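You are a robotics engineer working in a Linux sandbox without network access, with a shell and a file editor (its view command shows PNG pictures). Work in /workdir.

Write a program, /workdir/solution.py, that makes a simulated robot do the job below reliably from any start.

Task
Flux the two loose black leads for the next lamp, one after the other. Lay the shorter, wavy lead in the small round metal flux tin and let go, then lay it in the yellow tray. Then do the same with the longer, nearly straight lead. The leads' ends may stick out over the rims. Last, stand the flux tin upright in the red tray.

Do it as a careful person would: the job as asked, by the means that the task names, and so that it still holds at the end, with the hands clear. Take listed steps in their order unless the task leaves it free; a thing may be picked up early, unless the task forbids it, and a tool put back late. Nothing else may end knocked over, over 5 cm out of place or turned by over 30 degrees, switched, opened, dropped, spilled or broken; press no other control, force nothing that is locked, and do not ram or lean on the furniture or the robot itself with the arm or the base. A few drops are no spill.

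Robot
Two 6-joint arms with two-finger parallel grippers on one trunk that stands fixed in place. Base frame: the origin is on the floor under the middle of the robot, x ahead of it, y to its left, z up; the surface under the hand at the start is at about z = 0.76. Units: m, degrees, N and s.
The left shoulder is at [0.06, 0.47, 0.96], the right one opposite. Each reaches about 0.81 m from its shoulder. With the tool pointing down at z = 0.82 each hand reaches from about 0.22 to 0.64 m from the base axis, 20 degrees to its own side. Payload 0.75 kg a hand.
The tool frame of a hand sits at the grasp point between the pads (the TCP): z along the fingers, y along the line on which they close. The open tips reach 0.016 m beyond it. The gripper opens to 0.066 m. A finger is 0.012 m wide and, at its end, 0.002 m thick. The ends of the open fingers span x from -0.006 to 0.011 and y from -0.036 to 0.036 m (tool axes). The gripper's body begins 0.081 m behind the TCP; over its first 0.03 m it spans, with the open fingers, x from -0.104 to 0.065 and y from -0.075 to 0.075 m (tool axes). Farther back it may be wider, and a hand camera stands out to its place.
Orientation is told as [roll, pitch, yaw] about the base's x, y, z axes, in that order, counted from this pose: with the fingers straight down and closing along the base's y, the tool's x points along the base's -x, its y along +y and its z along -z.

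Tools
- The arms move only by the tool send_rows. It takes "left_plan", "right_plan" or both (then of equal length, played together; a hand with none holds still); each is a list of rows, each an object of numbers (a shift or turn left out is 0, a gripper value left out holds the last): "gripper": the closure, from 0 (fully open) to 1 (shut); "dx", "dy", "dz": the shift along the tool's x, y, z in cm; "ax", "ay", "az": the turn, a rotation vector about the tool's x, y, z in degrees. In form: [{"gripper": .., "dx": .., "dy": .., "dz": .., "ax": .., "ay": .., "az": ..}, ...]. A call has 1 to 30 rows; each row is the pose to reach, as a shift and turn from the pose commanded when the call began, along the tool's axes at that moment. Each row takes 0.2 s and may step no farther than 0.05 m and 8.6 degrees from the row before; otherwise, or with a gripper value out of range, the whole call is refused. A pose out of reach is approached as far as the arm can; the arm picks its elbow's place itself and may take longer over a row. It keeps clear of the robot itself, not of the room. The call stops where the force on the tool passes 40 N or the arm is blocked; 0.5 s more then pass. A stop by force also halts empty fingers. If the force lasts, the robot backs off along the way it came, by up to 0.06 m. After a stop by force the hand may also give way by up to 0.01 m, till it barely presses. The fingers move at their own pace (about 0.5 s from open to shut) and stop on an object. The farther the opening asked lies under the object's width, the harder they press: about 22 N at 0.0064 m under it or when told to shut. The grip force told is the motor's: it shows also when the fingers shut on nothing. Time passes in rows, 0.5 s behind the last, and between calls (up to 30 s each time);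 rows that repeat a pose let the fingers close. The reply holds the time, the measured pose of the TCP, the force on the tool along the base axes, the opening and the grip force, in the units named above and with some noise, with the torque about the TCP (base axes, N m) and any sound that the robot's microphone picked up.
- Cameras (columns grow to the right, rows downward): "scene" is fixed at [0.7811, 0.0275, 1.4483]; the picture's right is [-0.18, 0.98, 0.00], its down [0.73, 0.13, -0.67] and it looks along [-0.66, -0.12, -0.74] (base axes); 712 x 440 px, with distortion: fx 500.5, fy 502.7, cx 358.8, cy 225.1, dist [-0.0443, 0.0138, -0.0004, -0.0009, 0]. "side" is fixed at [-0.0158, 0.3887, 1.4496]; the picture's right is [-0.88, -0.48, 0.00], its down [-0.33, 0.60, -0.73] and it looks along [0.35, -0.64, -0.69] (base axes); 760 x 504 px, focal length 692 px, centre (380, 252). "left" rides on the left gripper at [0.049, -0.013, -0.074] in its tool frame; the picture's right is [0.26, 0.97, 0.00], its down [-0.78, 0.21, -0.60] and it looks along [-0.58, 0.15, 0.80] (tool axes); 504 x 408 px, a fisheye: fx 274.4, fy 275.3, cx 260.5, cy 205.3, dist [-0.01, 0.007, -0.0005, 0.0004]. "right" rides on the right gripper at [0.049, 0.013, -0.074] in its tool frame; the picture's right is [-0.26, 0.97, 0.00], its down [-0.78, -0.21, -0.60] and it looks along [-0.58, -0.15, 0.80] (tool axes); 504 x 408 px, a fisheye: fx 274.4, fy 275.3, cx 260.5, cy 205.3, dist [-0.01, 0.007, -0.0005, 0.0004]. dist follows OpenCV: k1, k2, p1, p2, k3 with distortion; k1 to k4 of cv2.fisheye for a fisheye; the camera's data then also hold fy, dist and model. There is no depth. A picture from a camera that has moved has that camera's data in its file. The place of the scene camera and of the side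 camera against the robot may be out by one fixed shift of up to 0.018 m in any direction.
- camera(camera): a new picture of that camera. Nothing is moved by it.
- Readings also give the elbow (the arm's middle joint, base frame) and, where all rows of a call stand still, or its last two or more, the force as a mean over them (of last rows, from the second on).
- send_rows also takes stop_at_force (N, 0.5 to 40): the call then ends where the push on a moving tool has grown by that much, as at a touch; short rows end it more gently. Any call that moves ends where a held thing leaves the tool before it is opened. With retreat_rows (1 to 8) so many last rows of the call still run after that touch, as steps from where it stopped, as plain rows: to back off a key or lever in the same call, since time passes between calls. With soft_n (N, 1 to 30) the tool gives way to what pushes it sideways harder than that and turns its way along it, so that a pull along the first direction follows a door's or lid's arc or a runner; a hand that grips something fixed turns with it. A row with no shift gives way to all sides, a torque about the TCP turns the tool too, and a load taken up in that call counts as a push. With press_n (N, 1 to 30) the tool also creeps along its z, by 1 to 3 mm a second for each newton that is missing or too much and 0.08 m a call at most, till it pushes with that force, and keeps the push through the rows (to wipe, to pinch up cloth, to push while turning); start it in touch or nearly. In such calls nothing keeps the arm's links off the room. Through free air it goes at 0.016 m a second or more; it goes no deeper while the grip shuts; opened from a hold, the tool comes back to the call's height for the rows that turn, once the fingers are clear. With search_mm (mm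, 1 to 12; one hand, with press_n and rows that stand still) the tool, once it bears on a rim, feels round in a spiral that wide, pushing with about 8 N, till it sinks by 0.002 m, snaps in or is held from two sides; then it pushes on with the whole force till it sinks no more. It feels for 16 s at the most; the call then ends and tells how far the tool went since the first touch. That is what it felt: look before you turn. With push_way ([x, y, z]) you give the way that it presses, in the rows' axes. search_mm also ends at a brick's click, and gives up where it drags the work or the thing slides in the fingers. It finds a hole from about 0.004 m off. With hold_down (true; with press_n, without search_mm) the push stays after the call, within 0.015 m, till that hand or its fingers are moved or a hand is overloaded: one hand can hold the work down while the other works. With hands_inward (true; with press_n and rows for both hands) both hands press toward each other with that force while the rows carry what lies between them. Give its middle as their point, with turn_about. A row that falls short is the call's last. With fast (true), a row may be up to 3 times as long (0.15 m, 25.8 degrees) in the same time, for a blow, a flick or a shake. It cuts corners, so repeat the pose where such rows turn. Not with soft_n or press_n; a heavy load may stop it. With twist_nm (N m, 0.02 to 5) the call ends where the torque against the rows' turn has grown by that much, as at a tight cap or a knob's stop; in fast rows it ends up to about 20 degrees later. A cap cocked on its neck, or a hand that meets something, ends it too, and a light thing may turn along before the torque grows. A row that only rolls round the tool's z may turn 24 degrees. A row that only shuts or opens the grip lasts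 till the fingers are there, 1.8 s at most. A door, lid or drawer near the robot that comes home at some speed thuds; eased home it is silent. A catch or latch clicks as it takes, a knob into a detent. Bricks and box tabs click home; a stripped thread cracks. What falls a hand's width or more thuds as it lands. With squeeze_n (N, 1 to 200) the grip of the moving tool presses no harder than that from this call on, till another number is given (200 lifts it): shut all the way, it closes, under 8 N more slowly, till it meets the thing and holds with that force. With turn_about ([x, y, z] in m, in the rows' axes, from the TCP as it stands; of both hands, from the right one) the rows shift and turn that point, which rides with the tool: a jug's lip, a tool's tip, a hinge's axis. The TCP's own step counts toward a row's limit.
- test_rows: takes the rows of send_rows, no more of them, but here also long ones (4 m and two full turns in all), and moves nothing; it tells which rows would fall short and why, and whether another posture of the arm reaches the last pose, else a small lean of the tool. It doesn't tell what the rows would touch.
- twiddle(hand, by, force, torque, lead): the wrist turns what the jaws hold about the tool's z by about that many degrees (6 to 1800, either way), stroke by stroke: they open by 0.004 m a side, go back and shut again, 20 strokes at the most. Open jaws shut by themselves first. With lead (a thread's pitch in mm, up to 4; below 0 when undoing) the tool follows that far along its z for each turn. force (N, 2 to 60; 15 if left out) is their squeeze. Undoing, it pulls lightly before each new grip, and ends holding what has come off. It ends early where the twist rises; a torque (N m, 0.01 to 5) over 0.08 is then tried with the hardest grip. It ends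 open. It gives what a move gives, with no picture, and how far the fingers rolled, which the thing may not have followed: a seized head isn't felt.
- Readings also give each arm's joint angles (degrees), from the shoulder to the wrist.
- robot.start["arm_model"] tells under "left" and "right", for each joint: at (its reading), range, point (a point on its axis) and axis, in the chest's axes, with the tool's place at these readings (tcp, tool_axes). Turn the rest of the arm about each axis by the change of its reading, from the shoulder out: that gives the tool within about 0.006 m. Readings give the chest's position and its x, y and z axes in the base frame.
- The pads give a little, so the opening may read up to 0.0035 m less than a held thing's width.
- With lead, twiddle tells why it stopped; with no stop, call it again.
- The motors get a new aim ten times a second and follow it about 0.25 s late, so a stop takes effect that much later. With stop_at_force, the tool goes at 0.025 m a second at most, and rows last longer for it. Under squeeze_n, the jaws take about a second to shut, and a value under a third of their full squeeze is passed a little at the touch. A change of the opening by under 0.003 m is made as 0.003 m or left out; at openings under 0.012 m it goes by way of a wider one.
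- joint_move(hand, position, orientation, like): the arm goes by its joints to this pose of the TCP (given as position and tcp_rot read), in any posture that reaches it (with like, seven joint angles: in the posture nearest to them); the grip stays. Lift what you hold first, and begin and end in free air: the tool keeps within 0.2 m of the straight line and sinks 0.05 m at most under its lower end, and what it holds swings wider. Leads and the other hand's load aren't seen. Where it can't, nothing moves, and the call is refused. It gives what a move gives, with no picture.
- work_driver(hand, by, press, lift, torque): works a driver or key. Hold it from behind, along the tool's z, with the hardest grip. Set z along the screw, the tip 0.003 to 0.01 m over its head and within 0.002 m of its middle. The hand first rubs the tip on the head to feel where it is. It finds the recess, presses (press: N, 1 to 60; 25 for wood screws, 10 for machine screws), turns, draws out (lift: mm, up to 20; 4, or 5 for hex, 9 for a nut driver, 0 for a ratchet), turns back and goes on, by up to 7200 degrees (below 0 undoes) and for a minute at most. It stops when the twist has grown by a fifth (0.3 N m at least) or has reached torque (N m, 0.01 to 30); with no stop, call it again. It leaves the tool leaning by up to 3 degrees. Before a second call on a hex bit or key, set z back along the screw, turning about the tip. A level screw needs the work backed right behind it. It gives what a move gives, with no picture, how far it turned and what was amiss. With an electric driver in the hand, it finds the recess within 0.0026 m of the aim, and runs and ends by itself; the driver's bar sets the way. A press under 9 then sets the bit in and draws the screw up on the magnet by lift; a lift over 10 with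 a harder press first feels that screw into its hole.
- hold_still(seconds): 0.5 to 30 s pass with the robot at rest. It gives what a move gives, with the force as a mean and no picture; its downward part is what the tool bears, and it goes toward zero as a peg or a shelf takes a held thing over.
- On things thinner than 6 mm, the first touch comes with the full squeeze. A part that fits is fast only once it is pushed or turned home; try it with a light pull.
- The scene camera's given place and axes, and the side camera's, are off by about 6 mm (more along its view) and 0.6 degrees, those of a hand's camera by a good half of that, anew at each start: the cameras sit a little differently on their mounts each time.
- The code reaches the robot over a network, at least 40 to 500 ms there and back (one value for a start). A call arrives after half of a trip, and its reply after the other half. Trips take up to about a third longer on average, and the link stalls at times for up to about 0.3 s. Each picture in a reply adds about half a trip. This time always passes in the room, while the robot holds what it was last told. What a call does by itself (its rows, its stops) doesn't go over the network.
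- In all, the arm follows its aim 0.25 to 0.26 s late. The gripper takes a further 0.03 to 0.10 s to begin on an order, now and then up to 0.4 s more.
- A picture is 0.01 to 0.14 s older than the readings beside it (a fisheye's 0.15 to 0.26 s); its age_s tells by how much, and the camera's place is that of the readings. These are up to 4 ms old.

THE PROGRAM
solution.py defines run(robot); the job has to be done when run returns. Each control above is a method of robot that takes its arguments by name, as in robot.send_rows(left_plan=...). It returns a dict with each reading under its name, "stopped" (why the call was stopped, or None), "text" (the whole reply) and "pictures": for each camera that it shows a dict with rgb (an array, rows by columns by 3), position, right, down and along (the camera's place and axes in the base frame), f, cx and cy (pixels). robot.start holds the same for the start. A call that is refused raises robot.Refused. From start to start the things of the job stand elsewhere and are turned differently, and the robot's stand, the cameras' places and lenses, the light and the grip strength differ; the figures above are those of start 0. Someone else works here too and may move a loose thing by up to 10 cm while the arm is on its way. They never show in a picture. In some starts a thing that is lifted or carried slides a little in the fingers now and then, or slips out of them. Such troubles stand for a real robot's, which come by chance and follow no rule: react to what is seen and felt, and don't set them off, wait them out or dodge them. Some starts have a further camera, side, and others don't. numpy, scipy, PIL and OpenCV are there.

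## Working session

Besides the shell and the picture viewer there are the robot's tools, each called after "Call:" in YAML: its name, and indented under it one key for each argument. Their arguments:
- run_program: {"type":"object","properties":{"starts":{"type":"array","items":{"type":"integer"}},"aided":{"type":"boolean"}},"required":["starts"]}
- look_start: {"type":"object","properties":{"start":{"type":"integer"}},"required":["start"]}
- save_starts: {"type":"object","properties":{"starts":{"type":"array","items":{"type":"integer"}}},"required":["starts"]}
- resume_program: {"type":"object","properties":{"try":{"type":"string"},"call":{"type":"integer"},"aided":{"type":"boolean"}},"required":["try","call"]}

Start 0 reads:
t: 0.0
left_position: [0.3297, 0.129, 1.0364]
left_tcp_rot: [0.6, 0.4, -0.2]
left_wrist_force: [-0.2, 0.3, -0.8]
left_torque: [0.0, -0.01, -0.01]
left_width: 0.0659
left_grip_force: 0.0
left_joint angles: [51.7, 15.4, 0.0, 74.1, 0.0, 91.2, 51.5]
left_elbow: [0.145, 0.3621, 1.2328]
right_position: [0.321, -0.1491, 1.029]
right_tcp_rot: [-0.5, 0.3, 0.1]
right_wrist_force: [0.3, 0.0, 0.3]
right_torque: [-0.02, 0.04, -0.01]
right_width: 0.0659
right_grip_force: 0.1
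right_joint angles: [50.9, 11.1, 0.0, 81.7, 0.0, 87.9, 50.8]
right_elbow: [0.1331, -0.3799, 1.2428]
chest position: [0.0, 0.0001, 0.96]
chest axes: [[1.0, -0.0002, 0.0], [0.0002, 1.0, 0.0], [0.0, 0.0, 1.0]]
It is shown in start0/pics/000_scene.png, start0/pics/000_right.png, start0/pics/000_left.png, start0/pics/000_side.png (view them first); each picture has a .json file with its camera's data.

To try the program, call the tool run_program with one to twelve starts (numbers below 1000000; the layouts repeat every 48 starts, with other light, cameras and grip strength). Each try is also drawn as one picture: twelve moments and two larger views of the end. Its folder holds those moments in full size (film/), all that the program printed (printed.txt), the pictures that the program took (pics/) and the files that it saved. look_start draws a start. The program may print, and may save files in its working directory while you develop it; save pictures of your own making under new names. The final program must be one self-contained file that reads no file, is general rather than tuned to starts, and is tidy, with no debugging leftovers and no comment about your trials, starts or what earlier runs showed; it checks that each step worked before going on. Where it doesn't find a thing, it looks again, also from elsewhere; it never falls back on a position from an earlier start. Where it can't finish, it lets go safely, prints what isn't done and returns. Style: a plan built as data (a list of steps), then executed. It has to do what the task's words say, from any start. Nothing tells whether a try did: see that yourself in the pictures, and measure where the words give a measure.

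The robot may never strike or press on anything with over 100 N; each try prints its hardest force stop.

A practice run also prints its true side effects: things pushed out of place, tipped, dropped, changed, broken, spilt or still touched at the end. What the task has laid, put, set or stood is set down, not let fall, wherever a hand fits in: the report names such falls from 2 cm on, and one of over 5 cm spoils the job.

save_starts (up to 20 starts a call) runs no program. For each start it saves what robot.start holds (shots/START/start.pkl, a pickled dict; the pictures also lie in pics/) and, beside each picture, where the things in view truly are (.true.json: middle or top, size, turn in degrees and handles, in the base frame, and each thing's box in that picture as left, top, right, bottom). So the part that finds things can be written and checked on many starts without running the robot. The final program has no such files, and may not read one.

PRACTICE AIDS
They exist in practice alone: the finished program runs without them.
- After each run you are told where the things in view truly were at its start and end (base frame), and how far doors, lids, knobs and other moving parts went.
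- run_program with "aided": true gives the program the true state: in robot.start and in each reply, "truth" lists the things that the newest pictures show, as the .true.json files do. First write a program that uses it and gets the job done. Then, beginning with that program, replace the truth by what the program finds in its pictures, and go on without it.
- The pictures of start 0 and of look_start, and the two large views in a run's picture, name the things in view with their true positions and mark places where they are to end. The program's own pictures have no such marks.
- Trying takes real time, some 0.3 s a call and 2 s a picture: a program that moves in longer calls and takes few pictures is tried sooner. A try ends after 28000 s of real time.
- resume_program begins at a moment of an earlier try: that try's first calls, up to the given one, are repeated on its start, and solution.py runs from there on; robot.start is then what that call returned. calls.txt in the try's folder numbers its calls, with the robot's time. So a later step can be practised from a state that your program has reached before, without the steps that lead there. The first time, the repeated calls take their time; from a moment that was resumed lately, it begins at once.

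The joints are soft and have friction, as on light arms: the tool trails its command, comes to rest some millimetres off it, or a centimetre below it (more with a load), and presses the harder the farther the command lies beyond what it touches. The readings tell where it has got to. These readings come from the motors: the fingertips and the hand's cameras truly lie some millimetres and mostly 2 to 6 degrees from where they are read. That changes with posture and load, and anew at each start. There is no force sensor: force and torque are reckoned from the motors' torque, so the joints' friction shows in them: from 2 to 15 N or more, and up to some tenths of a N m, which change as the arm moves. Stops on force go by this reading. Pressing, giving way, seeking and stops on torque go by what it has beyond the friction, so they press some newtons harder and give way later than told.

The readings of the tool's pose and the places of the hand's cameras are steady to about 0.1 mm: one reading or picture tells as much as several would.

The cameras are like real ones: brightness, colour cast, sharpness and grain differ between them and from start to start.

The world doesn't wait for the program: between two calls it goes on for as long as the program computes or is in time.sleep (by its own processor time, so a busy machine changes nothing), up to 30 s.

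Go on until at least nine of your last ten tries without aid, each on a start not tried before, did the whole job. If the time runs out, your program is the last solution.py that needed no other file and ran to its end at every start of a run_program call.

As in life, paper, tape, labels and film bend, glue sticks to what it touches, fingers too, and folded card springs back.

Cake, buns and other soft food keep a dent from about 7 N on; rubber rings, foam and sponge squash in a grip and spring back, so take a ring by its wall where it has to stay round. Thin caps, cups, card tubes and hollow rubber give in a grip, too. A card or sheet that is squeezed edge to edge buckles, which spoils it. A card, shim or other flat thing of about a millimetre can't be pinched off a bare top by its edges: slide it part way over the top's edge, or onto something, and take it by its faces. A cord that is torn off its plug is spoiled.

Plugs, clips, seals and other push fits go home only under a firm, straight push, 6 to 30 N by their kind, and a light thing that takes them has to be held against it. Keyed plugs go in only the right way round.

```bash
cd /workdir; ls -laR . | head -50; cat start0/pics/*.json; nproc; free -g; python3 -c "import cv2, numpy, scipy; print(cv2.__version__, numpy.__version__, scipy.__version__)"; pip list 2>/dev/null
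```

```text
.:
total 16
drwxr-xr-x  4 agent agent 4096 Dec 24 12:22 .
drwxr-xr-x 22 root  root  4096 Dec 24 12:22 ..
drwxr-xr-x  2 agent agent 4096 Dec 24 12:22 pics
drwxr-xr-x  3 agent agent 4096 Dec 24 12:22 start0

./pics:
total 8
drwxr-xr-x 2 agent agent 4096 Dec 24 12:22 .
drwxr-xr-x 4 agent agent 4096 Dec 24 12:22 ..

./start0:
total 12
drwxr-xr-x 3 agent agent 4096 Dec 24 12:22 .
drwxr-xr-x 4 agent agent 4096 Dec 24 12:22 ..
drwxr-xr-x 2 agent agent 4096 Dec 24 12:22 pics

./start0/pics:
total 1736
drwxr-xr-x 2 agent agent   4096 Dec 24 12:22 .
drwxr-xr-x 3 agent agent   4096 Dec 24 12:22 ..
-rw-r--r-- 1 agent agent    272 Jan  1  1970 000_left.json
-rw-r--r-- 1 agent agent 320632 Jan  1  1970 000_left.png
-rw-r--r-- 1 agent agent    274 Jan  1  1970 000_right.json
-rw-r--r-- 1 agent agent 331085 Jan  1  1970 000_right.png
-rw-r--r-- 1 agent agent    277 Jan  1  1970 000_scene.json
-rw-r--r-- 1 agent agent 516203 Jan  1  1970 000_scene.png
-rw-r--r-- 1 agent agent    200 Jan  1  1970 000_side.json
-rw-r--r-- 1 agent agent 573710 Jan  1  1970 000_side.png
{"position": [0.2812, 0.1152, 1.1098], "right": [-0.2543, 0.9671, 0.0113], "down": [0.7799, 0.1981, 0.5937], "along": [0.5718, 0.1597, -0.8046], "f": 274.4, "cx": 260.5, "cy": 205.3, "fy": 275.3, "dist": [-0.01, 0.007, -0.0005, 0.0004], "model": "fisheye", "age_s": 0.196}{"position": [0.2732, -0.136, 1.1026], "right": [0.2539, 0.9672, -0.0094], "down": [0.7794, -0.1988, 0.5942], "along": [0.5728, -0.1582, -0.8043], "f": 274.4, "cx": 260.5, "cy": 205.3, "fy": 275.3, "dist": [-0.01, 0.007, -0.0005, 0.0004], "model": "fisheye", "age_s": 0.192}{"position": [0.7811, 0.0275, 1.4483], "right": [-0.1754, 0.9845, 0.0], "down": [0.7269, 0.1295, -0.6745], "along": [-0.664, -0.1183, -0.7383], "f": 500.5, "cx": 358.8, "cy": 225.1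, "fy": 502.7, "dist": [-0.0443, 0.0138, -0.0004, -0.0009, 0], "model": "radial", "age_s": 0.073}{"position": [-0.0158, 0.3887, 1.4496], "right": [-0.8788, -0.4772, 0.0], "down": [-0.3273, 0.6027, -0.7278], "along": [0.3473, -0.6396, -0.6858], "f": 692.4, "cx": 380.0, "cy": 252.0, "age_s": 0.041}2
               total        used        free      shared  buff/cache   available
Mem:               3           0           3           0           0           3
Swap:              0           0           0
4.12.0 2.3.5 1.16.1
```

View /workdir/start0/pics/000_scene.png

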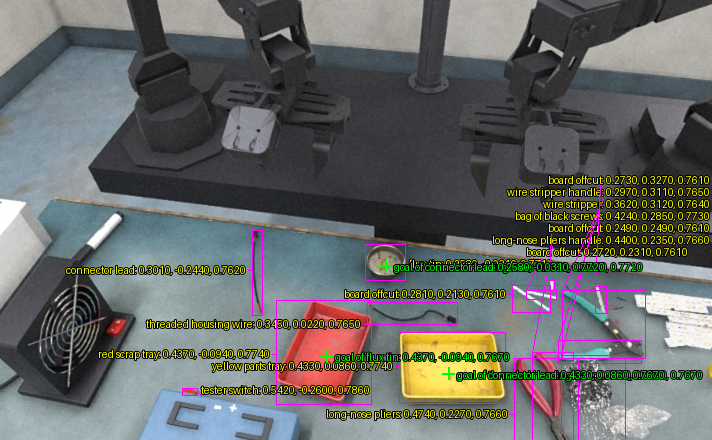

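View /workdir/start0/pics/000_right.png

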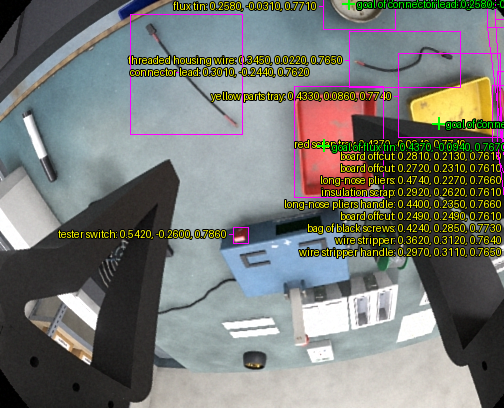

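View /workdir/start0/pics/000_left.png

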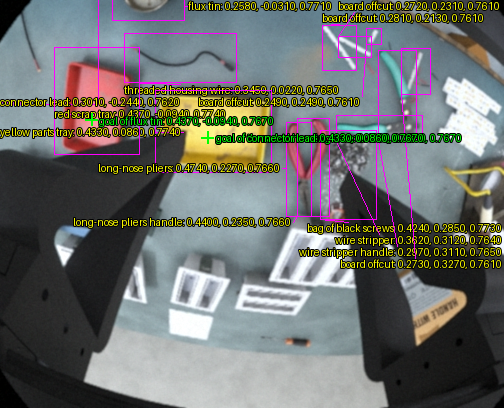

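View /workdir/start0/pics/000_side.png

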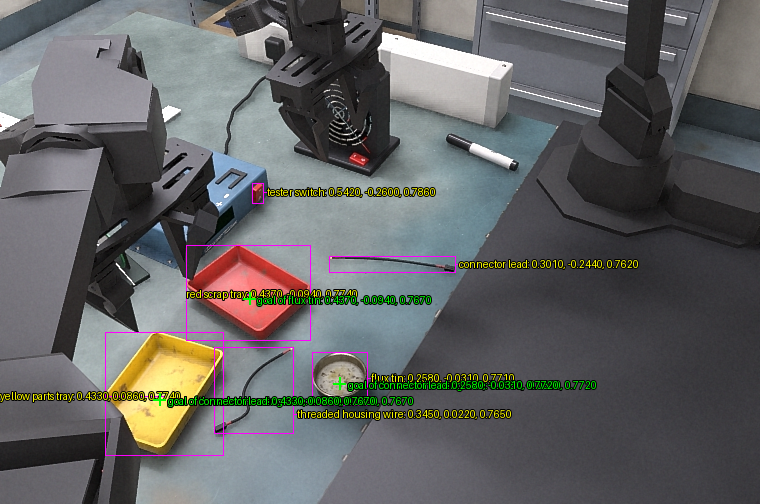

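Call:
save_starts:
  starts: [0,1,2,3,4,5,6,7,8,9,10,11,12,13,14,15,16,17,18,19]

```text
shots/0: start.pkl, pics/000_scene.true.json, pics/000_right.true.json, pics/000_left.true.json, pics/000_side.true.json
shots/1: start.pkl, pics/000_scene.true.json, pics/000_right.true.json, pics/000_left.true.json, pics/000_side.true.json
shots/2: start.pkl, pics/000_scene.true.json, pics/000_right.true.json, pics/000_left.true.json, pics/000_side.true.json
shots/3: start.pkl, pics/000_scene.true.json, pics/000_right.true.json, pics/000_left.true.json, pics/000_side.true.json
shots/4: start.pkl, pics/000_scene.true.json, pics/000_right.true.json, pics/000_left.true.json, pics/000_side.true.json
shots/5: start.pkl, pics/000_scene.true.json, pics/000_right.true.json, pics/000_left.true.json, pics/000_side.true.json
shots/6: start.pkl, pics/000_scene.true.json, pics/000_right.true.json, pics/000_left.true.json, pics/000_side.true.json
shots/7: start.pkl, pics/000_scene.true.json, pics/000_right.true.json, pics/000_left.true.json, pics/000_side.true.json
shots/8: start.pkl, pics/000_scene.true.json, pics/000_right.true.json, pics/000_left.true.json, pics/000_side.true.json
shots/9: start.pkl, pics/000_scene.true.json, pics/000_right.true.json, pics/000_left.true.json, pics/000_side.true.json
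shots/10: start.pkl, pics/000_scene.true.json, pics/000_right.true.json, pics/000_left.true.json, pics/000_side.true.json
shots/11: start.pkl, pics/000_scene.true.json, pics/000_right.true.json, pics/000_left.true.json, pics/000_side.true.json
shots/12: start.pkl, pics/000_scene.true.json, pics/000_right.true.json, pics/000_left.true.json, pics/000_side.true.json
shots/13: start.pkl, pics/000_scene.true.json, pics/000_right.true.json, pics/000_left.true.json, pics/000_side.true.json
shots/14: start.pkl, pics/000_scene.true.json, pics/000_right.true.json, pics/000_left.true.json, pics/000_side.true.json
shots/15: start.pkl, pics/000_scene.true.json, pics/000_right.true.json, pics/000_left.true.json, pics/000_side.true.json
shots/16: start.pkl, pics/000_scene.true.json, pics/000_right.true.json, pics/000_left.true.json, pics/000_side.true.json
shots/17: start.pkl, pics/000_scene.true.json, pics/000_right.true.json, pics/000_left.true.json, pics/000_side.true.json
shots/18: start.pkl, pics/000_scene.true.json, pics/000_right.true.json, pics/000_left.true.json, pics/000_side.true.json
shots/19: start.pkl, pics/000_scene.true.json, pics/000_right.true.json, pics/000_left.true.json, pics/000_side.true.json
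```

```bash
cd /workdir; ls -la shots/0 shots/0/pics; cat shots/0/pics/000_scene.true.json; echo; python3 -c "
import pickle, numpy as np
d=pickle.load(open('shots/0/start.pkl','rb'))
for k,v in d.items():
    if k=='pictures':
        for c,p in v.items():
            print(c,{a:(b if a!='rgb' else b.shape) for a,b in p.items()})
    else: print(k,repr(v))
"
```

```text
shots/0:
total 3264
drwxr-xr-x  3 agent agent    4096 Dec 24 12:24 .
drwxr-xr-x 22 agent agent    4096 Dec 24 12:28 ..
drwxr-xr-x  2 agent agent    4096 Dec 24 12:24 pics
-rw-r--r--  1 agent agent 3328046 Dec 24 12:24 start.pkl

shots/0/pics:
total 1720
drwxr-xr-x 2 agent agent   4096 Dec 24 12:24 .
drwxr-xr-x 3 agent agent   4096 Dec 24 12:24 ..
-rw-r--r-- 1 agent agent    272 Jan  1  1970 000_left.json
-rw-r--r-- 1 agent agent 301669 Jan  1  1970 000_left.png
-rw-r--r-- 1 agent agent   2928 Jan  1  1970 000_left.true.json
-rw-r--r-- 1 agent agent    274 Jan  1  1970 000_right.json
-rw-r--r-- 1 agent agent 319037 Jan  1  1970 000_right.png
-rw-r--r-- 1 agent agent   2952 Jan  1  1970 000_right.true.json
-rw-r--r-- 1 agent agent    277 Jan  1  1970 000_scene.json
-rw-r--r-- 1 agent agent 510452 Jan  1  1970 000_scene.png
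-rw-r--r-- 1 agent agent   2973 Jan  1  1970 000_scene.true.json
-rw-r--r-- 1 agent agent    200 Jan  1  1970 000_side.json
-rw-r--r-- 1 agent agent 583442 Jan  1  1970 000_side.png
-rw-r--r-- 1 agent agent   2712 Jan  1  1970 000_side.true.json
{"time_s": 0.0, "things": [{"name": "threaded housing wire", "centre": [0.345, 0.022, 0.765], "size": [0.135, 0.017, 0.053], "yaw": 89.0, "tilt": 0, "foot_top_z": [0.759, 0.771], "box": [367, 302, 457, 324]}, {"name": "flux tin", "centre": [0.258, -0.031, 0.771], "size": [0.065, 0.065, 0.023], "yaw": 142.0, "tilt": 0, "foot_top_z": [0.76, 0.783], "box": [365, 244, 405, 280]}, {"name": "yellow parts tray", "centre": [0.433, 0.086, 0.774], "size": [0.14, 0.1, 0.028], "yaw": 99.0, "tilt": 0, "foot_top_z": [0.76, 0.788], "box": [399, 332, 505, 403]}, {"name": "connector lead", "centre": [0.301, -0.244, 0.762], "size": [0.177, 0.048, 0.007], "yaw": 34.0, "tilt": 0, "foot_top_z": [0.759, 0.765], "box": [252, 230, 262, 315]}, {"name": "red scrap tray", "centre": [0.437, -0.094, 0.774], "size": [0.14, 0.1, 0.028], "yaw": 171.0, "tilt": 0, "foot_top_z": [0.76, 0.788], "box": [276, 300, 371, 404]}, {"name": "board offcut", "centre": [0.281, 0.213, 0.761], "size": [0.068, 0.005, 0.001], "yaw": -124.0, "tilt": 0, "foot_top_z": [0.76, 0.761], "box": [512, 285, 550, 312]}, {"name": "board offcut", "centre": [0.272, 0.231, 0.761], "size": [0.048, 0.005, 0.001], "yaw": -96.0, "tilt": 0, "foot_top_z": [0.76, 0.761], "box": [526, 290, 556, 299]}, {"name": "long-nose pliers", "centre": [0.474, 0.227, 0.766], "size": [0.084, 0.15, 0.012], "yaw": -90.0, "tilt": 0, "foot_top_z": [0.76, 0.772], "box": [514, 358, 578, 454]}, {"name": "insulation scrap", "centre": [0.292, 0.262, 0.761], "size": [0.02, 0.002, 0.002], "yaw": -122.0, "tilt": 0, "foot_top_z":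 [0.76, 0.762]}, {"name": "long-nose pliers handle", "centre": [0.44, 0.235, 0.766], "moves": "turns", "axis": [0.0, 0.0, -1.0], "pivot": [0.493, 0.236, 0.766], "now": 0.0, "shut_open": [14.0, 0.0], "box": [532, 352, 573, 453]}, {"name": "board offcut", "centre": [0.249, 0.249, 0.761], "size": [0.018, 0.005, 0.001], "yaw": 173.0, "tilt": 0, "foot_top_z": [0.76, 0.761], "box": [549, 280, 554, 290]}, {"name": "bag of black screws", "centre": [0.424, 0.285, 0.773], "corners": [[0.45, 0.254, 0.768], [0.447, 0.315, 0.765], [0.387, 0.307, 0.769], [0.395, 0.256, 0.774]], "top_z": 0.789, "box": [561, 355, 625, 453]}, {"name": "wire stripper", "centre": [0.362, 0.312, 0.764], "size": [0.13, 0.048, 0.008], "yaw": -88.0, "tilt": 0, "foot_top_z": [0.76, 0.768], "box": [558, 340, 641, 363]}, {"name": "wire stripper handle", "centre": [0.297, 0.311, 0.765], "moves": "turns", "axis": [0.01, 0.0, 1.0], "pivot": [0.347, 0.355, 0.764], "now": -0.0, "shut_open": [38.0, 0.0], "box": [562, 290, 645, 358]}, {"name": "tester switch", "centre": [0.542, -0.26, 0.786], "handles": [[0.538, -0.26, 0.785]], "moves": "turns", "axis": [0.0, 1.0, 0.0], "pivot": [0.546, -0.26, 0.787], "now": -11.0, "shut_open": [-11.0, 11.0], "box": [182, 388, 197, 395]}, {"name": "board offcut", "centre": [0.273, 0.327, 0.761], "size": [0.069, 0.005, 0.001], "yaw": -176.0, "tilt": 6, "foot_top_z": [0.76, 0.762], "box": [595, 286, 606, 313]}]}
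stopped None
text 't: 0.0\nleft_position: [0.3297, 0.129, 1.0364]\nleft_tcp_rot: [0.6, 0.4, -0.2]\nleft_wrist_force: [-0.2, 0.3, -0.8]\nleft_torque: [0.0, -0.01, -0.01]\nleft_width: 0.0659\nleft_grip_force: 0.0\nleft_joint angles: [51.7, 15.4, 0.0, 74.1, 0.0, 91.2, 51.5]\nleft_elbow: [0.145, 0.3621, 1.2328]\nright_position: [0.321, -0.1491, 1.029]\nright_tcp_rot: [-0.5, 0.3, 0.1]\nright_wrist_force: [0.3, 0.0, 0.3]\nright_torque: [-0.02, 0.04, -0.01]\nright_width: 0.0659\nright_grip_force: 0.1\nright_joint angles: [50.9, 11.1, 0.0, 81.7, 0.0, 87.9, 50.8]\nright_elbow: [0.1331, -0.3799, 1.2428]\nchest position: [0.0, 0.0001, 0.96]\nchest axes: [[1.0, -0.0002, 0.0], [0.0002, 1.0, 0.0], [0.0, 0.0, 1.0]]'
t 0.0
left_position [0.3297, 0.129, 1.0364]
left_tcp_rot [0.6, 0.4, -0.2]
left_wrist_force [-0.2, 0.3, -0.8]
left_torque [0.0, -0.01, -0.01]
left_width 0.0659
left_grip_force 0.0
left_joint angles [51.7, 15.4, 0.0, 74.1, 0.0, 91.2, 51.5]
left_elbow [0.145, 0.3621, 1.2328]
right_position [0.321, -0.1491, 1.029]
right_tcp_rot [-0.5, 0.3, 0.1]
right_wrist_force [0.3, 0.0, 0.3]
right_torque [-0.02, 0.04, -0.01]
right_width 0.0659
right_grip_force 0.1
right_joint angles [50.9, 11.1, 0.0, 81.7, 0.0, 87.9, 50.8]
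right_elbow [0.1331, -0.3799, 1.2428]
chest position [0.0, 0.0001, 0.96]
chest axes [[1.0, -0.0002, 0.0], [0.0002, 1.0, 0.0], [0.0, 0.0, 1.0]]
scene {'position': array([0.7811, 0.0275, 1.4483]), 'right': array([-0.1754,  0.9845,  0.    ]), 'down': array([ 0.7269,  0.1295, -0.6745]), 'along': array([-0.664 , -0.1183, -0.7383]), 'f': 500.5, 'cx': 358.8, 'cy': 225.1, 'fy': 502.7, 'dist': array([-0.0443,  0.0138, -0.0004, -0.0009,  0.    ]), 'model': 'radial', 'age_s': 0.073, 'rgb': (440, 712, 3)}
right {'position': array([ 0.2732, -0.136 ,  1.1026]), 'right': array([ 0.2539,  0.9672, -0.0094]), 'down': array([ 0.7794, -0.1988,  0.5942]), 'along': array([ 0.5728, -0.1582, -0.8043]), 'f': 274.4, 'cx': 260.5, 'cy': 205.3, 'fy': 275.3, 'dist': array([-0.01  ,  0.007 , -0.0005,  0.0004]), 'model': 'fisheye', 'age_s': 0.192, 'rgb': (408, 504, 3)}
left {'position': array([0.2812, 0.1152, 1.1098]), 'right': array([-0.2543,  0.9671,  0.0113]), 'down': array([0.7799, 0.1981, 0.5937]), 'along': array([ 0.5718,  0.1597, -0.8046]), 'f': 274.4, 'cx': 260.5, 'cy': 205.3, 'fy': 275.3, 'dist': array([-0.01  ,  0.007 , -0.0005,  0.0004]), 'model': 'fisheye', 'age_s': 0.196, 'rgb': (408, 504, 3)}
side {'position': array([-0.0158,  0.3887,  1.4496]), 'right': array([-0.8788, -0.4772,  0.    ]), 'down': array([-0.3273,  0.6027, -0.7278]), 'along': array([ 0.3473, -0.6396, -0.6858]), 'f': 692.4, 'cx': 380.0, 'cy': 252.0, 'age_s': 0.041, 'rgb': (504, 760, 3)}
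arm_model {'left': {'at': [51.67, 15.42, 0.0, 74.07, -0.04, 91.24, 51.47], 'range': [[-175.0, 175.0], [-104.0, 70.0], [0.0, 0.0], [2.0, 178.0], [-175.0, 175.0], [-105.0, 126.0], [-175.0, 175.0]], 'point': [[0.06, 0.47, -0.048], [0.06, 0.47, 0.0], [0.06, 0.47, 0.0], [0.1451, 0.3624, 0.2734], [0.2691, 0.2055, 0.2752], [0.3311, 0.1271, 0.2761], [0.3303, 0.1281, 0.1713]], 'axis': [[0.0, 0.0, -1.0], [0.7845, 0.6201, 0.0], [0.0, 0.0, 0.0], [0.7845, 0.6201, 0.0], [-0.6201, 0.7845, -0.0089], [0.7845, 0.6202, 0.0006], [0.0073, -0.0103, 0.9999]], 'slides': [False, False, False, False, False, False, False], 'tcp': [0.3297, 0.1291, 0.0763], 'tool_axes': [[-1.0, 0.0027, 0.0066], [0.0028, 0.9999, 0.0103], [-0.0065, 0.0103, -0.9999]]}, 'right': {'at': [50.86, 11.07, 0.0, 81.67, 0.0, 87.86, 50.75], 'range': [[-175.0, 175.0], [-104.0, 70.0], [0.0, 0.0], [2.0, 178.0], [-175.0, 175.0], [-105.0, 126.0], [-175.0, 175.0]], 'point': [[0.06, -0.47, -0.0481], [0.06, -0.47, 0.0], [0.06, -0.47, 0.0], [0.1332, -0.38, 0.283], [0.2593, -0.225, 0.2734], [0.3224, -0.1476, 0.2686], [0.3217, -0.1484, 0.1639]], 'axis': [[0.0, 0.0, 1.0], [-0.7757, 0.6312, 0.0], [0.0, 0.0, 0.0], [-0.7757, 0.6312, 0.0], [0.6304, 0.7748, -0.0479], [-0.7757, 0.6312, 0.0001], [-0.0067, -0.0081, -0.9999]], 'slides': [False, False, False, False, False, False, False], 'tcp': [0.3211, -0.1492, 0.0689], 'tool_axes': [[-1.0, -0.0012, 0.0059], [-0.0012, 1.0, -0.0081], [-0.0059, -0.0081, -1.0]]}}
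```

Call:
save_starts:
  starts: [20,21,22,23,24,25,26,27,28,29,30,31,32,33]

```text
shots/20: start.pkl, pics/000_scene.true.json, pics/000_right.true.json, pics/000_left.true.json, pics/000_side.true.json
shots/21: start.pkl, pics/000_scene.true.json, pics/000_right.true.json, pics/000_left.true.json, pics/000_side.true.json
shots/22: start.pkl, pics/000_scene.true.json, pics/000_right.true.json, pics/000_left.true.json, pics/000_side.true.json
shots/23: start.pkl, pics/000_scene.true.json, pics/000_right.true.json, pics/000_left.true.json, pics/000_side.true.json
shots/24: start.pkl, pics/000_scene.true.json, pics/000_right.true.json, pics/000_left.true.json, pics/000_side.true.json
shots/25: start.pkl, pics/000_scene.true.json, pics/000_right.true.json, pics/000_left.true.json, pics/000_side.true.json
shots/26: start.pkl, pics/000_scene.true.json, pics/000_right.true.json, pics/000_left.true.json, pics/000_side.true.json
shots/27: start.pkl, pics/000_scene.true.json, pics/000_right.true.json, pics/000_left.true.json, pics/000_side.true.json
shots/28: start.pkl, pics/000_scene.true.json, pics/000_right.true.json, pics/000_left.true.json, pics/000_side.true.json
shots/29: start.pkl, pics/000_scene.true.json, pics/000_right.true.json, pics/000_left.true.json, pics/000_side.true.json
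shots/30: start.pkl, pics/000_scene.true.json, pics/000_right.true.json, pics/000_left.true.json, pics/000_side.true.json
shots/31: start.pkl, pics/000_scene.true.json, pics/000_right.true.json, pics/000_left.true.json, pics/000_side.true.json
shots/32: start.pkl, pics/000_scene.true.json, pics/000_right.true.json, pics/000_left.true.json, pics/000_side.true.json
shots/33: start.pkl, pics/000_scene.true.json, pics/000_right.true.json, pics/000_left.true.json, pics/000_side.true.json
```

```bash
cd /workdir; mkdir -p dev; cat > dev/mont.py <<'E'
import sys, cv2, numpy as np
def mont(imgs, cols, out, scale=1.0, labels=None):
    ims=[]
    for i,im in enumerate(imgs):
        if isinstance(im,str): im=cv2.imread(im)
        if scale!=1: im=cv2.resize(im,None,fx=scale,fy=scale,interpolation=cv2.INTER_AREA if scale<1 else cv2.INTER_CUBIC)
        im=im.copy()
        if labels: cv2.putText(im,str(labels[i]),(4,16),0,0.55,(0,255,255),2)
        ims.append(im)
    h=max(i.shape[0] for i in ims); w=max(i.shape[1] for i in ims)
    rows=(len(ims)+cols-1)//cols
    M=np.zeros((rows*h,cols*w,3),np.uint8)
    for k,im in enumerate(ims):
        r,c=divmod(k,cols); M[r*h:r*h+im.shape[0],c*w:c*w+im.shape[1]]=im
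    cv2.imwrite(out,M)
E
python3 -c "
import sys; sys.path.insert(0,'dev')
from mont import *
mont([f'shots/{i}/pics/000_scene.png' for i in range(9)],3,'dev/m.png',0.9,list(range(9)))
import json,os,pickle
for i in range(20):
    T={}
    for c in ['scene','left','right','side']:
        f=f'shots/{i}/pics/000_{c}.true.json'
        if os.path.exists(f):
            for t in json.load(open(f))['things']: T[t['name']]=t
    d=pickle.load(open(f'shots/{i}/start.pkl','rb'))
    print(i,list(d['pictures']), d['chest position'], d['pictures']['scene']['position'], d['pictures']['scene']['f'])
    for n in ['threaded housing wire','connector lead','flux tin','yellow parts tray','red scrap tray']:
        t=T.get(n); print('   ',n[:8],t and (t['centre'],t['size'],t['yaw'],t['foot_top_z']))
"
```

```text
0 ['scene', 'right', 'left', 'side'] [0.0, 0.0001, 0.96] [0.7811 0.0275 1.4483] 500.5
    threaded ([0.345, 0.022, 0.765], [0.135, 0.017, 0.053], 89.0, [0.759, 0.771])
    connecto ([0.301, -0.244, 0.762], [0.177, 0.048, 0.007], 34.0, [0.759, 0.765])
    flux tin ([0.258, -0.031, 0.771], [0.065, 0.065, 0.023], 142.0, [0.76, 0.783])
    yellow p ([0.433, 0.086, 0.774], [0.14, 0.1, 0.028], 99.0, [0.76, 0.788])
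    red scra ([0.437, -0.094, 0.774], [0.14, 0.1, 0.028], 171.0, [0.76, 0.788])
1 ['scene', 'right', 'left', 'side'] [0.0, -0.0001, 0.9601] [ 0.9498 -0.1648  1.3729] 545.0
    threaded ([0.233, 0.06, 0.765], [0.135, 0.017, 0.053], -51.0, [0.759, 0.771])
    connecto ([0.331, -0.343, 0.762], [0.177, 0.048, 0.007], 94.0, [0.759, 0.765])
    flux tin ([0.258, -0.104, 0.771], [0.065, 0.065, 0.023], -27.0, [0.76, 0.783])
    yellow p ([0.357, 0.026, 0.774], [0.14, 0.1, 0.028], -91.0, [0.76, 0.788])
    red scra ([0.46, -0.13, 0.774], [0.14, 0.1, 0.028], -90.0, [0.76, 0.788])
2 ['scene', 'right', 'left', 'side'] [-0.0, -0.0, 0.96] [ 0.7939 -0.1575  1.4644] 462.9
    threaded ([0.283, 0.068, 0.765], [0.135, 0.017, 0.053], 117.0, [0.759, 0.771])
    connecto ([0.273, -0.22, 0.762], [0.177, 0.048, 0.007], -127.0, [0.759, 0.765])
    flux tin ([0.297, -0.073, 0.771], [0.065, 0.065, 0.023], -84.0, [0.76, 0.783])
    yellow p ([0.392, 0.07, 0.774], [0.14, 0.1, 0.028], -4.0, [0.76, 0.788])
    red scra ([0.46, -0.08, 0.774], [0.14, 0.1, 0.028], -90.0, [0.76, 0.788])
3 ['scene', 'right', 'left', 'side'] [-0.0, -0.0001, 0.96] [ 0.8719 -0.5112  1.3355] 464.3
    threaded ([0.292, -0.057, 0.764], [0.135, 0.017, 0.053], 144.0, [0.759, 0.769])
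    connecto ([0.455, -0.305, 0.762], [0.177, 0.048, 0.007], -127.0, [0.759, 0.765])
    flux tin ([0.402, -0.116, 0.771], [0.065, 0.065, 0.023], 105.0, [0.76, 0.783])
    yellow p ([0.446, 0.054, 0.774], [0.14, 0.1, 0.028], 172.0, [0.76, 0.788])
    red scra ([0.51, -0.13, 0.774], [0.14, 0.1, 0.028], -90.0, [0.76, 0.788])
4 ['scene', 'right', 'left', 'side'] [0.0001, 0.0, 0.9599] [-0.0282  0.3719  1.4378] 570.9
    threaded ([0.258, 0.001, 0.765], [0.135, 0.017, 0.053], 129.0, [0.759, 0.771])
    connecto ([0.265, -0.233, 0.762], [0.177, 0.048, 0.007], 128.0, [0.759, 0.765])
    flux tin ([0.343, -0.047, 0.771], [0.065, 0.065, 0.023], 166.0, [0.76, 0.783])
    yellow p ([0.43, 0.079, 0.774], [0.14, 0.1, 0.028], 171.0, [0.76, 0.788])
    red scra ([0.46, -0.08, 0.774], [0.14, 0.1, 0.028], -90.0, [0.76, 0.788])
5 ['scene', 'right', 'left', 'side'] [-0.0002, 0.0001, 0.96] [0.8057 0.1031 1.4442] 520.7
    threaded ([0.257, 0.105, 0.765], [0.135, 0.017, 0.053], -110.0, [0.759, 0.771])
    connecto ([0.369, -0.208, 0.762], [0.177, 0.048, 0.007], 39.0, [0.759, 0.765])
    flux tin ([0.294, -0.057, 0.771], [0.065, 0.065, 0.023], -112.0, [0.76, 0.783])
    yellow p ([0.409, 0.075, 0.774], [0.14, 0.1, 0.028], -7.0, [0.76, 0.788])
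    red scra ([0.46, -0.08, 0.774], [0.14, 0.1, 0.028], -90.0, [0.76, 0.788])
6 ['scene', 'right', 'left', 'side'] [-0.0001, 0.0001, 0.9599] [ 0.2476 -0.7595  1.3047] 541.8
    threaded ([0.275, -0.007, 0.765], [0.135, 0.017, 0.053], -97.0, [0.759, 0.771])
    connecto ([0.27, -0.242, 0.762], [0.177, 0.048, 0.007], -122.0, [0.759, 0.765])
    flux tin ([0.349, -0.129, 0.771], [0.065, 0.065, 0.023], -84.0, [0.76, 0.783])
    yellow p ([0.427, 0.042, 0.774], [0.14, 0.1, 0.028], 98.0, [0.76, 0.788])
    red scra ([0.452, -0.165, 0.774], [0.14, 0.1, 0.028], -87.0, [0.76, 0.788])
7 ['scene', 'right', 'left', 'side'] [-0.0001, 0.0001, 0.96] [ 0.8587 -0.0762  1.3747] 482.5
    threaded ([0.292, 0.115, 0.765], [0.135, 0.017, 0.053], -123.0, [0.759, 0.771])
    connecto ([0.302, -0.197, 0.762], [0.177, 0.048, 0.007], -156.0, [0.759, 0.765])
    flux tin ([0.244, -0.036, 0.771], [0.065, 0.065, 0.023], -63.0, [0.76, 0.783])
    yellow p ([0.436, 0.089, 0.774], [0.14, 0.1, 0.028], 107.0, [0.76, 0.788])
    red scra ([0.46, -0.08, 0.774], [0.14, 0.1, 0.028], -90.0, [0.76, 0.788])
8 ['scene', 'right', 'left', 'side'] [0.0001, 0.0001, 0.9602] [-0.112   0.4161  1.3897] 549.8
    threaded ([0.307, 0.12, 0.765], [0.135, 0.017, 0.053], 46.0, [0.759, 0.771])
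    connecto ([0.315, -0.151, 0.762], [0.177, 0.048, 0.007], -10.0, [0.759, 0.764])
    flux tin ([0.329, -0.024, 0.771], [0.065, 0.065, 0.023], 36.0, [0.76, 0.783])
    yellow p ([0.478, 0.081, 0.774], [0.14, 0.1, 0.028], -162.0, [0.76, 0.788])
    red scra ([0.493, -0.102, 0.774], [0.14, 0.1, 0.028], -179.0, [0.76, 0.788])
9 ['scene', 'right', 'left', 'side'] [0.0001, 0.0002, 0.96] [ 0.9245 -0.3008  1.8238] 570.9
    threaded ([0.263, 0.155, 0.765], [0.135, 0.017, 0.053], -152.0, [0.759, 0.771])
    connecto ([0.366, -0.245, 0.762], [0.177, 0.048, 0.007], 59.0, [0.759, 0.765])
    flux tin ([0.325, -0.053, 0.771], [0.065, 0.065, 0.023], -41.0, [0.76, 0.783])
    yellow p ([0.407, 0.089, 0.774], [0.14, 0.1, 0.028], -110.0, [0.76, 0.788])
    red scra ([0.46, -0.08, 0.774], [0.14, 0.1, 0.028], -90.0, [0.76, 0.788])
10 ['scene', 'right', 'left', 'side'] [-0.0001, -0.0, 0.9601] [ 0.7936 -0.078   1.4976] 429.0
    threaded ([0.245, 0.045, 0.764], [0.135, 0.017, 0.053], -95.0, [0.757, 0.772])
    connecto ([0.402, -0.155, 0.762], [0.177, 0.048, 0.007], 127.0, [0.759, 0.765])
    flux tin ([0.385, -0.015, 0.771], [0.065, 0.065, 0.023], -175.0, [0.76, 0.783])
    yellow p ([0.461, 0.091, 0.774], [0.14, 0.1, 0.028], -6.0, [0.76, 0.788])
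    red scra ([0.51, -0.08, 0.774], [0.14, 0.1, 0.028], -90.0, [0.76, 0.788])
11 ['scene', 'right', 'left', 'side'] [0.0, 0.0001, 0.9601] [ 0.894  -0.3556  1.3688] 503.5
    threaded ([0.276, 0.017, 0.765], [0.135, 0.017, 0.053], -80.0, [0.759, 0.771])
    connecto ([0.378, -0.321, 0.762], [0.177, 0.048, 0.007], -120.0, [0.759, 0.765])
    flux tin ([0.284, -0.178, 0.771], [0.065, 0.065, 0.023], -6.0, [0.76, 0.783])
    yellow p ([0.438, 0.023, 0.774], [0.14, 0.1, 0.028], 10.0, [0.76, 0.788])
    red scra ([0.434, -0.166, 0.774], [0.14, 0.1, 0.028], -13.0, [0.76, 0.788])
12 ['scene', 'right', 'left', 'side'] [0.0002, -0.0, 0.9601] [ 0.7297 -0.2074  1.5424] 407.1
    threaded ([0.232, 0.082, 0.765], [0.135, 0.017, 0.053], -92.0, [0.759, 0.771])
    connecto ([0.312, -0.201, 0.762], [0.177, 0.048, 0.007], -75.0, [0.759, 0.765])
    flux tin ([0.311, -0.052, 0.771], [0.065, 0.065, 0.023], 116.0, [0.76, 0.783])
    yellow p ([0.443, 0.049, 0.774], [0.14, 0.1, 0.028], -89.0, [0.76, 0.788])
    red scra ([0.469, -0.163, 0.774], [0.14, 0.1, 0.028], -174.0, [0.76, 0.788])
13 ['scene', 'right', 'left', 'side'] [-0.0002, 0.0002, 0.9601] [ 0.7949 -0.052   1.4655] 480.7
    threaded ([0.279, 0.072, 0.765], [0.135, 0.017, 0.053], -131.0, [0.759, 0.771])
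    connecto ([0.343, -0.233, 0.762], [0.177, 0.048, 0.007], -78.0, [0.759, 0.765])
    flux tin ([0.333, -0.045, 0.771], [0.065, 0.065, 0.023], 106.0, [0.76, 0.783])
    yellow p ([0.423, 0.078, 0.774], [0.14, 0.1, 0.028], -18.0, [0.76, 0.788])
    red scra ([0.46, -0.08, 0.774], [0.14, 0.1, 0.028], -90.0, [0.76, 0.788])
14 ['scene', 'right', 'left', 'side'] [0.0, 0.0002, 0.9598] [0.6816 0.4175 1.3735] 570.9
    threaded ([0.285, 0.103, 0.765], [0.135, 0.017, 0.053], -70.0, [0.759, 0.771])
    connecto ([0.367, -0.226, 0.762], [0.177, 0.048, 0.007], 34.0, [0.759, 0.765])
    flux tin ([0.249, -0.048, 0.771], [0.065, 0.065, 0.023], -49.0, [0.76, 0.783])
    yellow p ([0.427, 0.104, 0.774], [0.14, 0.1, 0.028], 15.0, [0.76, 0.788])
    red scra ([0.439, -0.043, 0.774], [0.14, 0.1, 0.028], -164.0, [0.76, 0.788])
15 ['scene', 'right', 'left', 'side'] [-0.0001, 0.0001, 0.9601] [0.7647 0.0578 1.504 ] 470.8
    threaded ([0.351, 0.072, 0.765], [0.135, 0.017, 0.053], 72.0, [0.759, 0.771])
    connecto ([0.402, -0.254, 0.762], [0.177, 0.048, 0.007], 103.0, [0.759, 0.765])
    flux tin ([0.295, -0.067, 0.771], [0.065, 0.065, 0.023], 120.0, [0.76, 0.783])
    yellow p ([0.482, 0.067, 0.774], [0.14, 0.1, 0.028], -170.0, [0.76, 0.788])
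    red scra ([0.51, -0.08, 0.774], [0.14, 0.1, 0.028], -90.0, [0.76, 0.788])
16 ['scene', 'right', 'left', 'side'] [-0.0, 0.0001, 0.9601] [0.9176 0.2332 1.3052] 570.9
    threaded ([0.302, 0.11, 0.765], [0.135, 0.017, 0.053], 109.0, [0.759, 0.771])
    connecto ([0.381, -0.24, 0.762], [0.177, 0.048, 0.007], 136.0, [0.759, 0.765])
    flux tin ([0.295, -0.035, 0.771], [0.065, 0.065, 0.023], -130.0, [0.76, 0.783])
    yellow p ([0.43, 0.078, 0.774], [0.14, 0.1, 0.028], -95.0, [0.76, 0.788])
    red scra ([0.51, -0.08, 0.774], [0.14, 0.1, 0.028], -90.0, [0.76, 0.788])
17 ['scene', 'right', 'left', 'side'] [0.0001, 0.0, 0.9598] [0.8906 0.2567 1.3157] 556.0
    threaded ([0.264, 0.1, 0.765], [0.135, 0.017, 0.053], 70.0, [0.759, 0.771])
    connecto ([0.338, -0.219, 0.762], [0.177, 0.048, 0.007], 53.0, [0.759, 0.765])
    flux tin ([0.288, -0.039, 0.771], [0.065, 0.065, 0.023], -51.0, [0.76, 0.783])
    yellow p ([0.456, 0.081, 0.774], [0.14, 0.1, 0.028], -28.0, [0.76, 0.788])
    red scra ([0.51, -0.08, 0.774], [0.14, 0.1, 0.028], -90.0, [0.76, 0.788])
18 ['scene', 'right', 'left', 'side'] [0.0001, 0.0, 0.96] [ 0.7773 -0.34    1.3866] 489.2
    threaded ([0.223, -0.004, 0.765], [0.135, 0.017, 0.053], 93.0, [0.759, 0.771])
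    connecto ([0.356, -0.239, 0.762], [0.177, 0.048, 0.007], -154.0, [0.759, 0.765])
    flux tin ([0.29, -0.013, 0.771], [0.065, 0.065, 0.023], -107.0, [0.76, 0.783])
    yellow p ([0.463, 0.107, 0.774], [0.14, 0.1, 0.028], 170.0, [0.76, 0.788])
    red scra ([0.46, -0.08, 0.774], [0.14, 0.1, 0.028], -90.0, [0.76, 0.788])
19 ['scene', 'right', 'left', 'side'] [0.0002, 0.0001, 0.9598] [ 0.936  -0.2431  1.3156] 469.3
    threaded ([0.275, 0.056, 0.765], [0.135, 0.017, 0.053], -116.0, [0.759, 0.771])
    connecto ([0.321, -0.183, 0.762], [0.177, 0.048, 0.007], 34.0, [0.76, 0.765])
    flux tin ([0.285, -0.084, 0.771], [0.065, 0.065, 0.023], -39.0, [0.76, 0.783])
    yellow p ([0.515, 0.053, 0.774], [0.14, 0.1, 0.028], 6.0, [0.76, 0.788])
    red scra ([0.51, -0.13, 0.774], [0.14, 0.1, 0.028], -90.0, [0.76, 0.788])
```

View /workdir/dev/m.png

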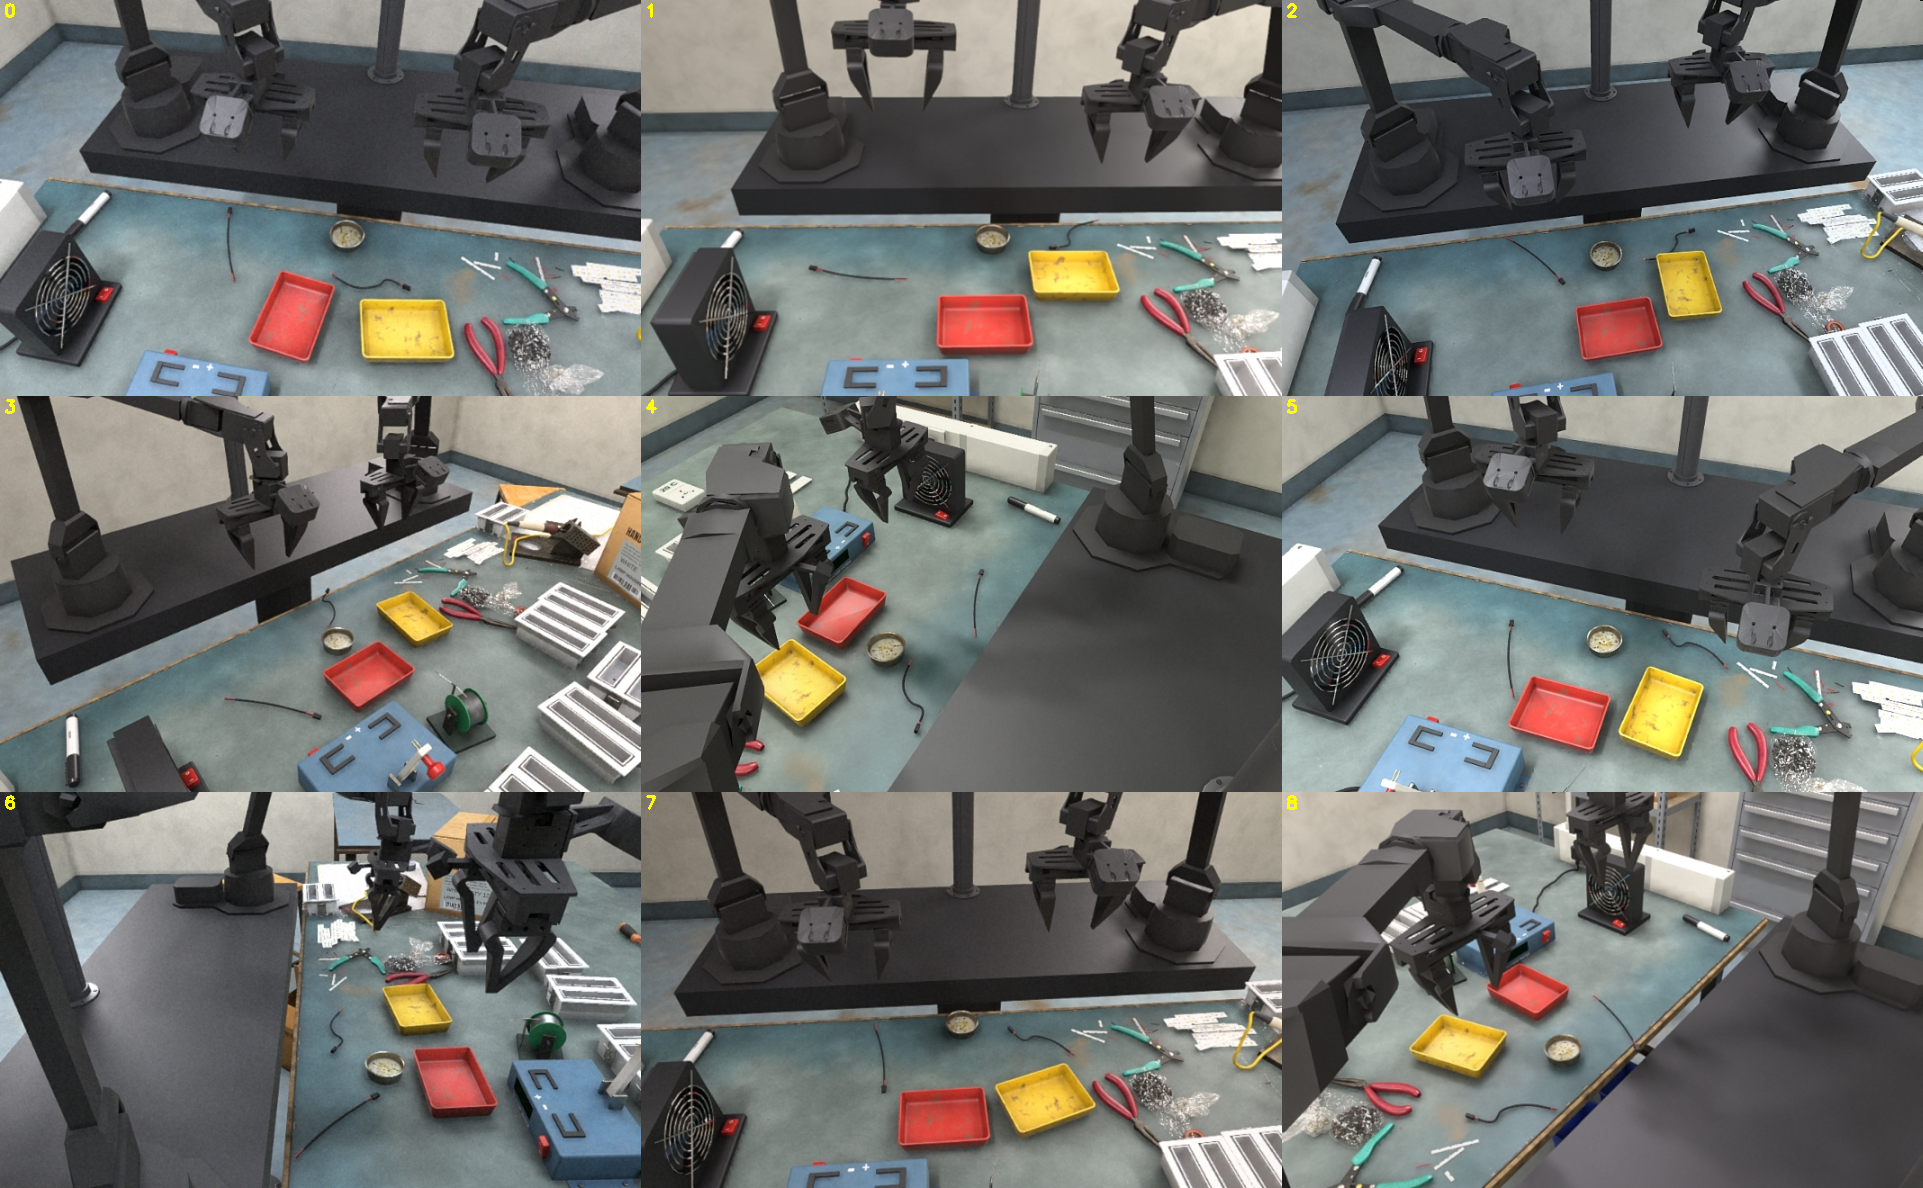

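```bash
cd /workdir; python3 -c "
import sys; sys.path.insert(0,'dev')
from mont import *
im=cv2.imread('shots/0/pics/000_side.png')[230:470,100:480]
cv2.imwrite('dev/m.png',cv2.resize(im,None,fx=4,fy=4,interpolation=cv2.INTER_CUBIC))
mont([f'shots/{i}/pics/000_{c}.png' for i in range(6) for c in ('right','left')],4,'dev/m2.png',0.95,[i for i in range(6) for c in 'rl'])
"
```

```text
(no output)
```

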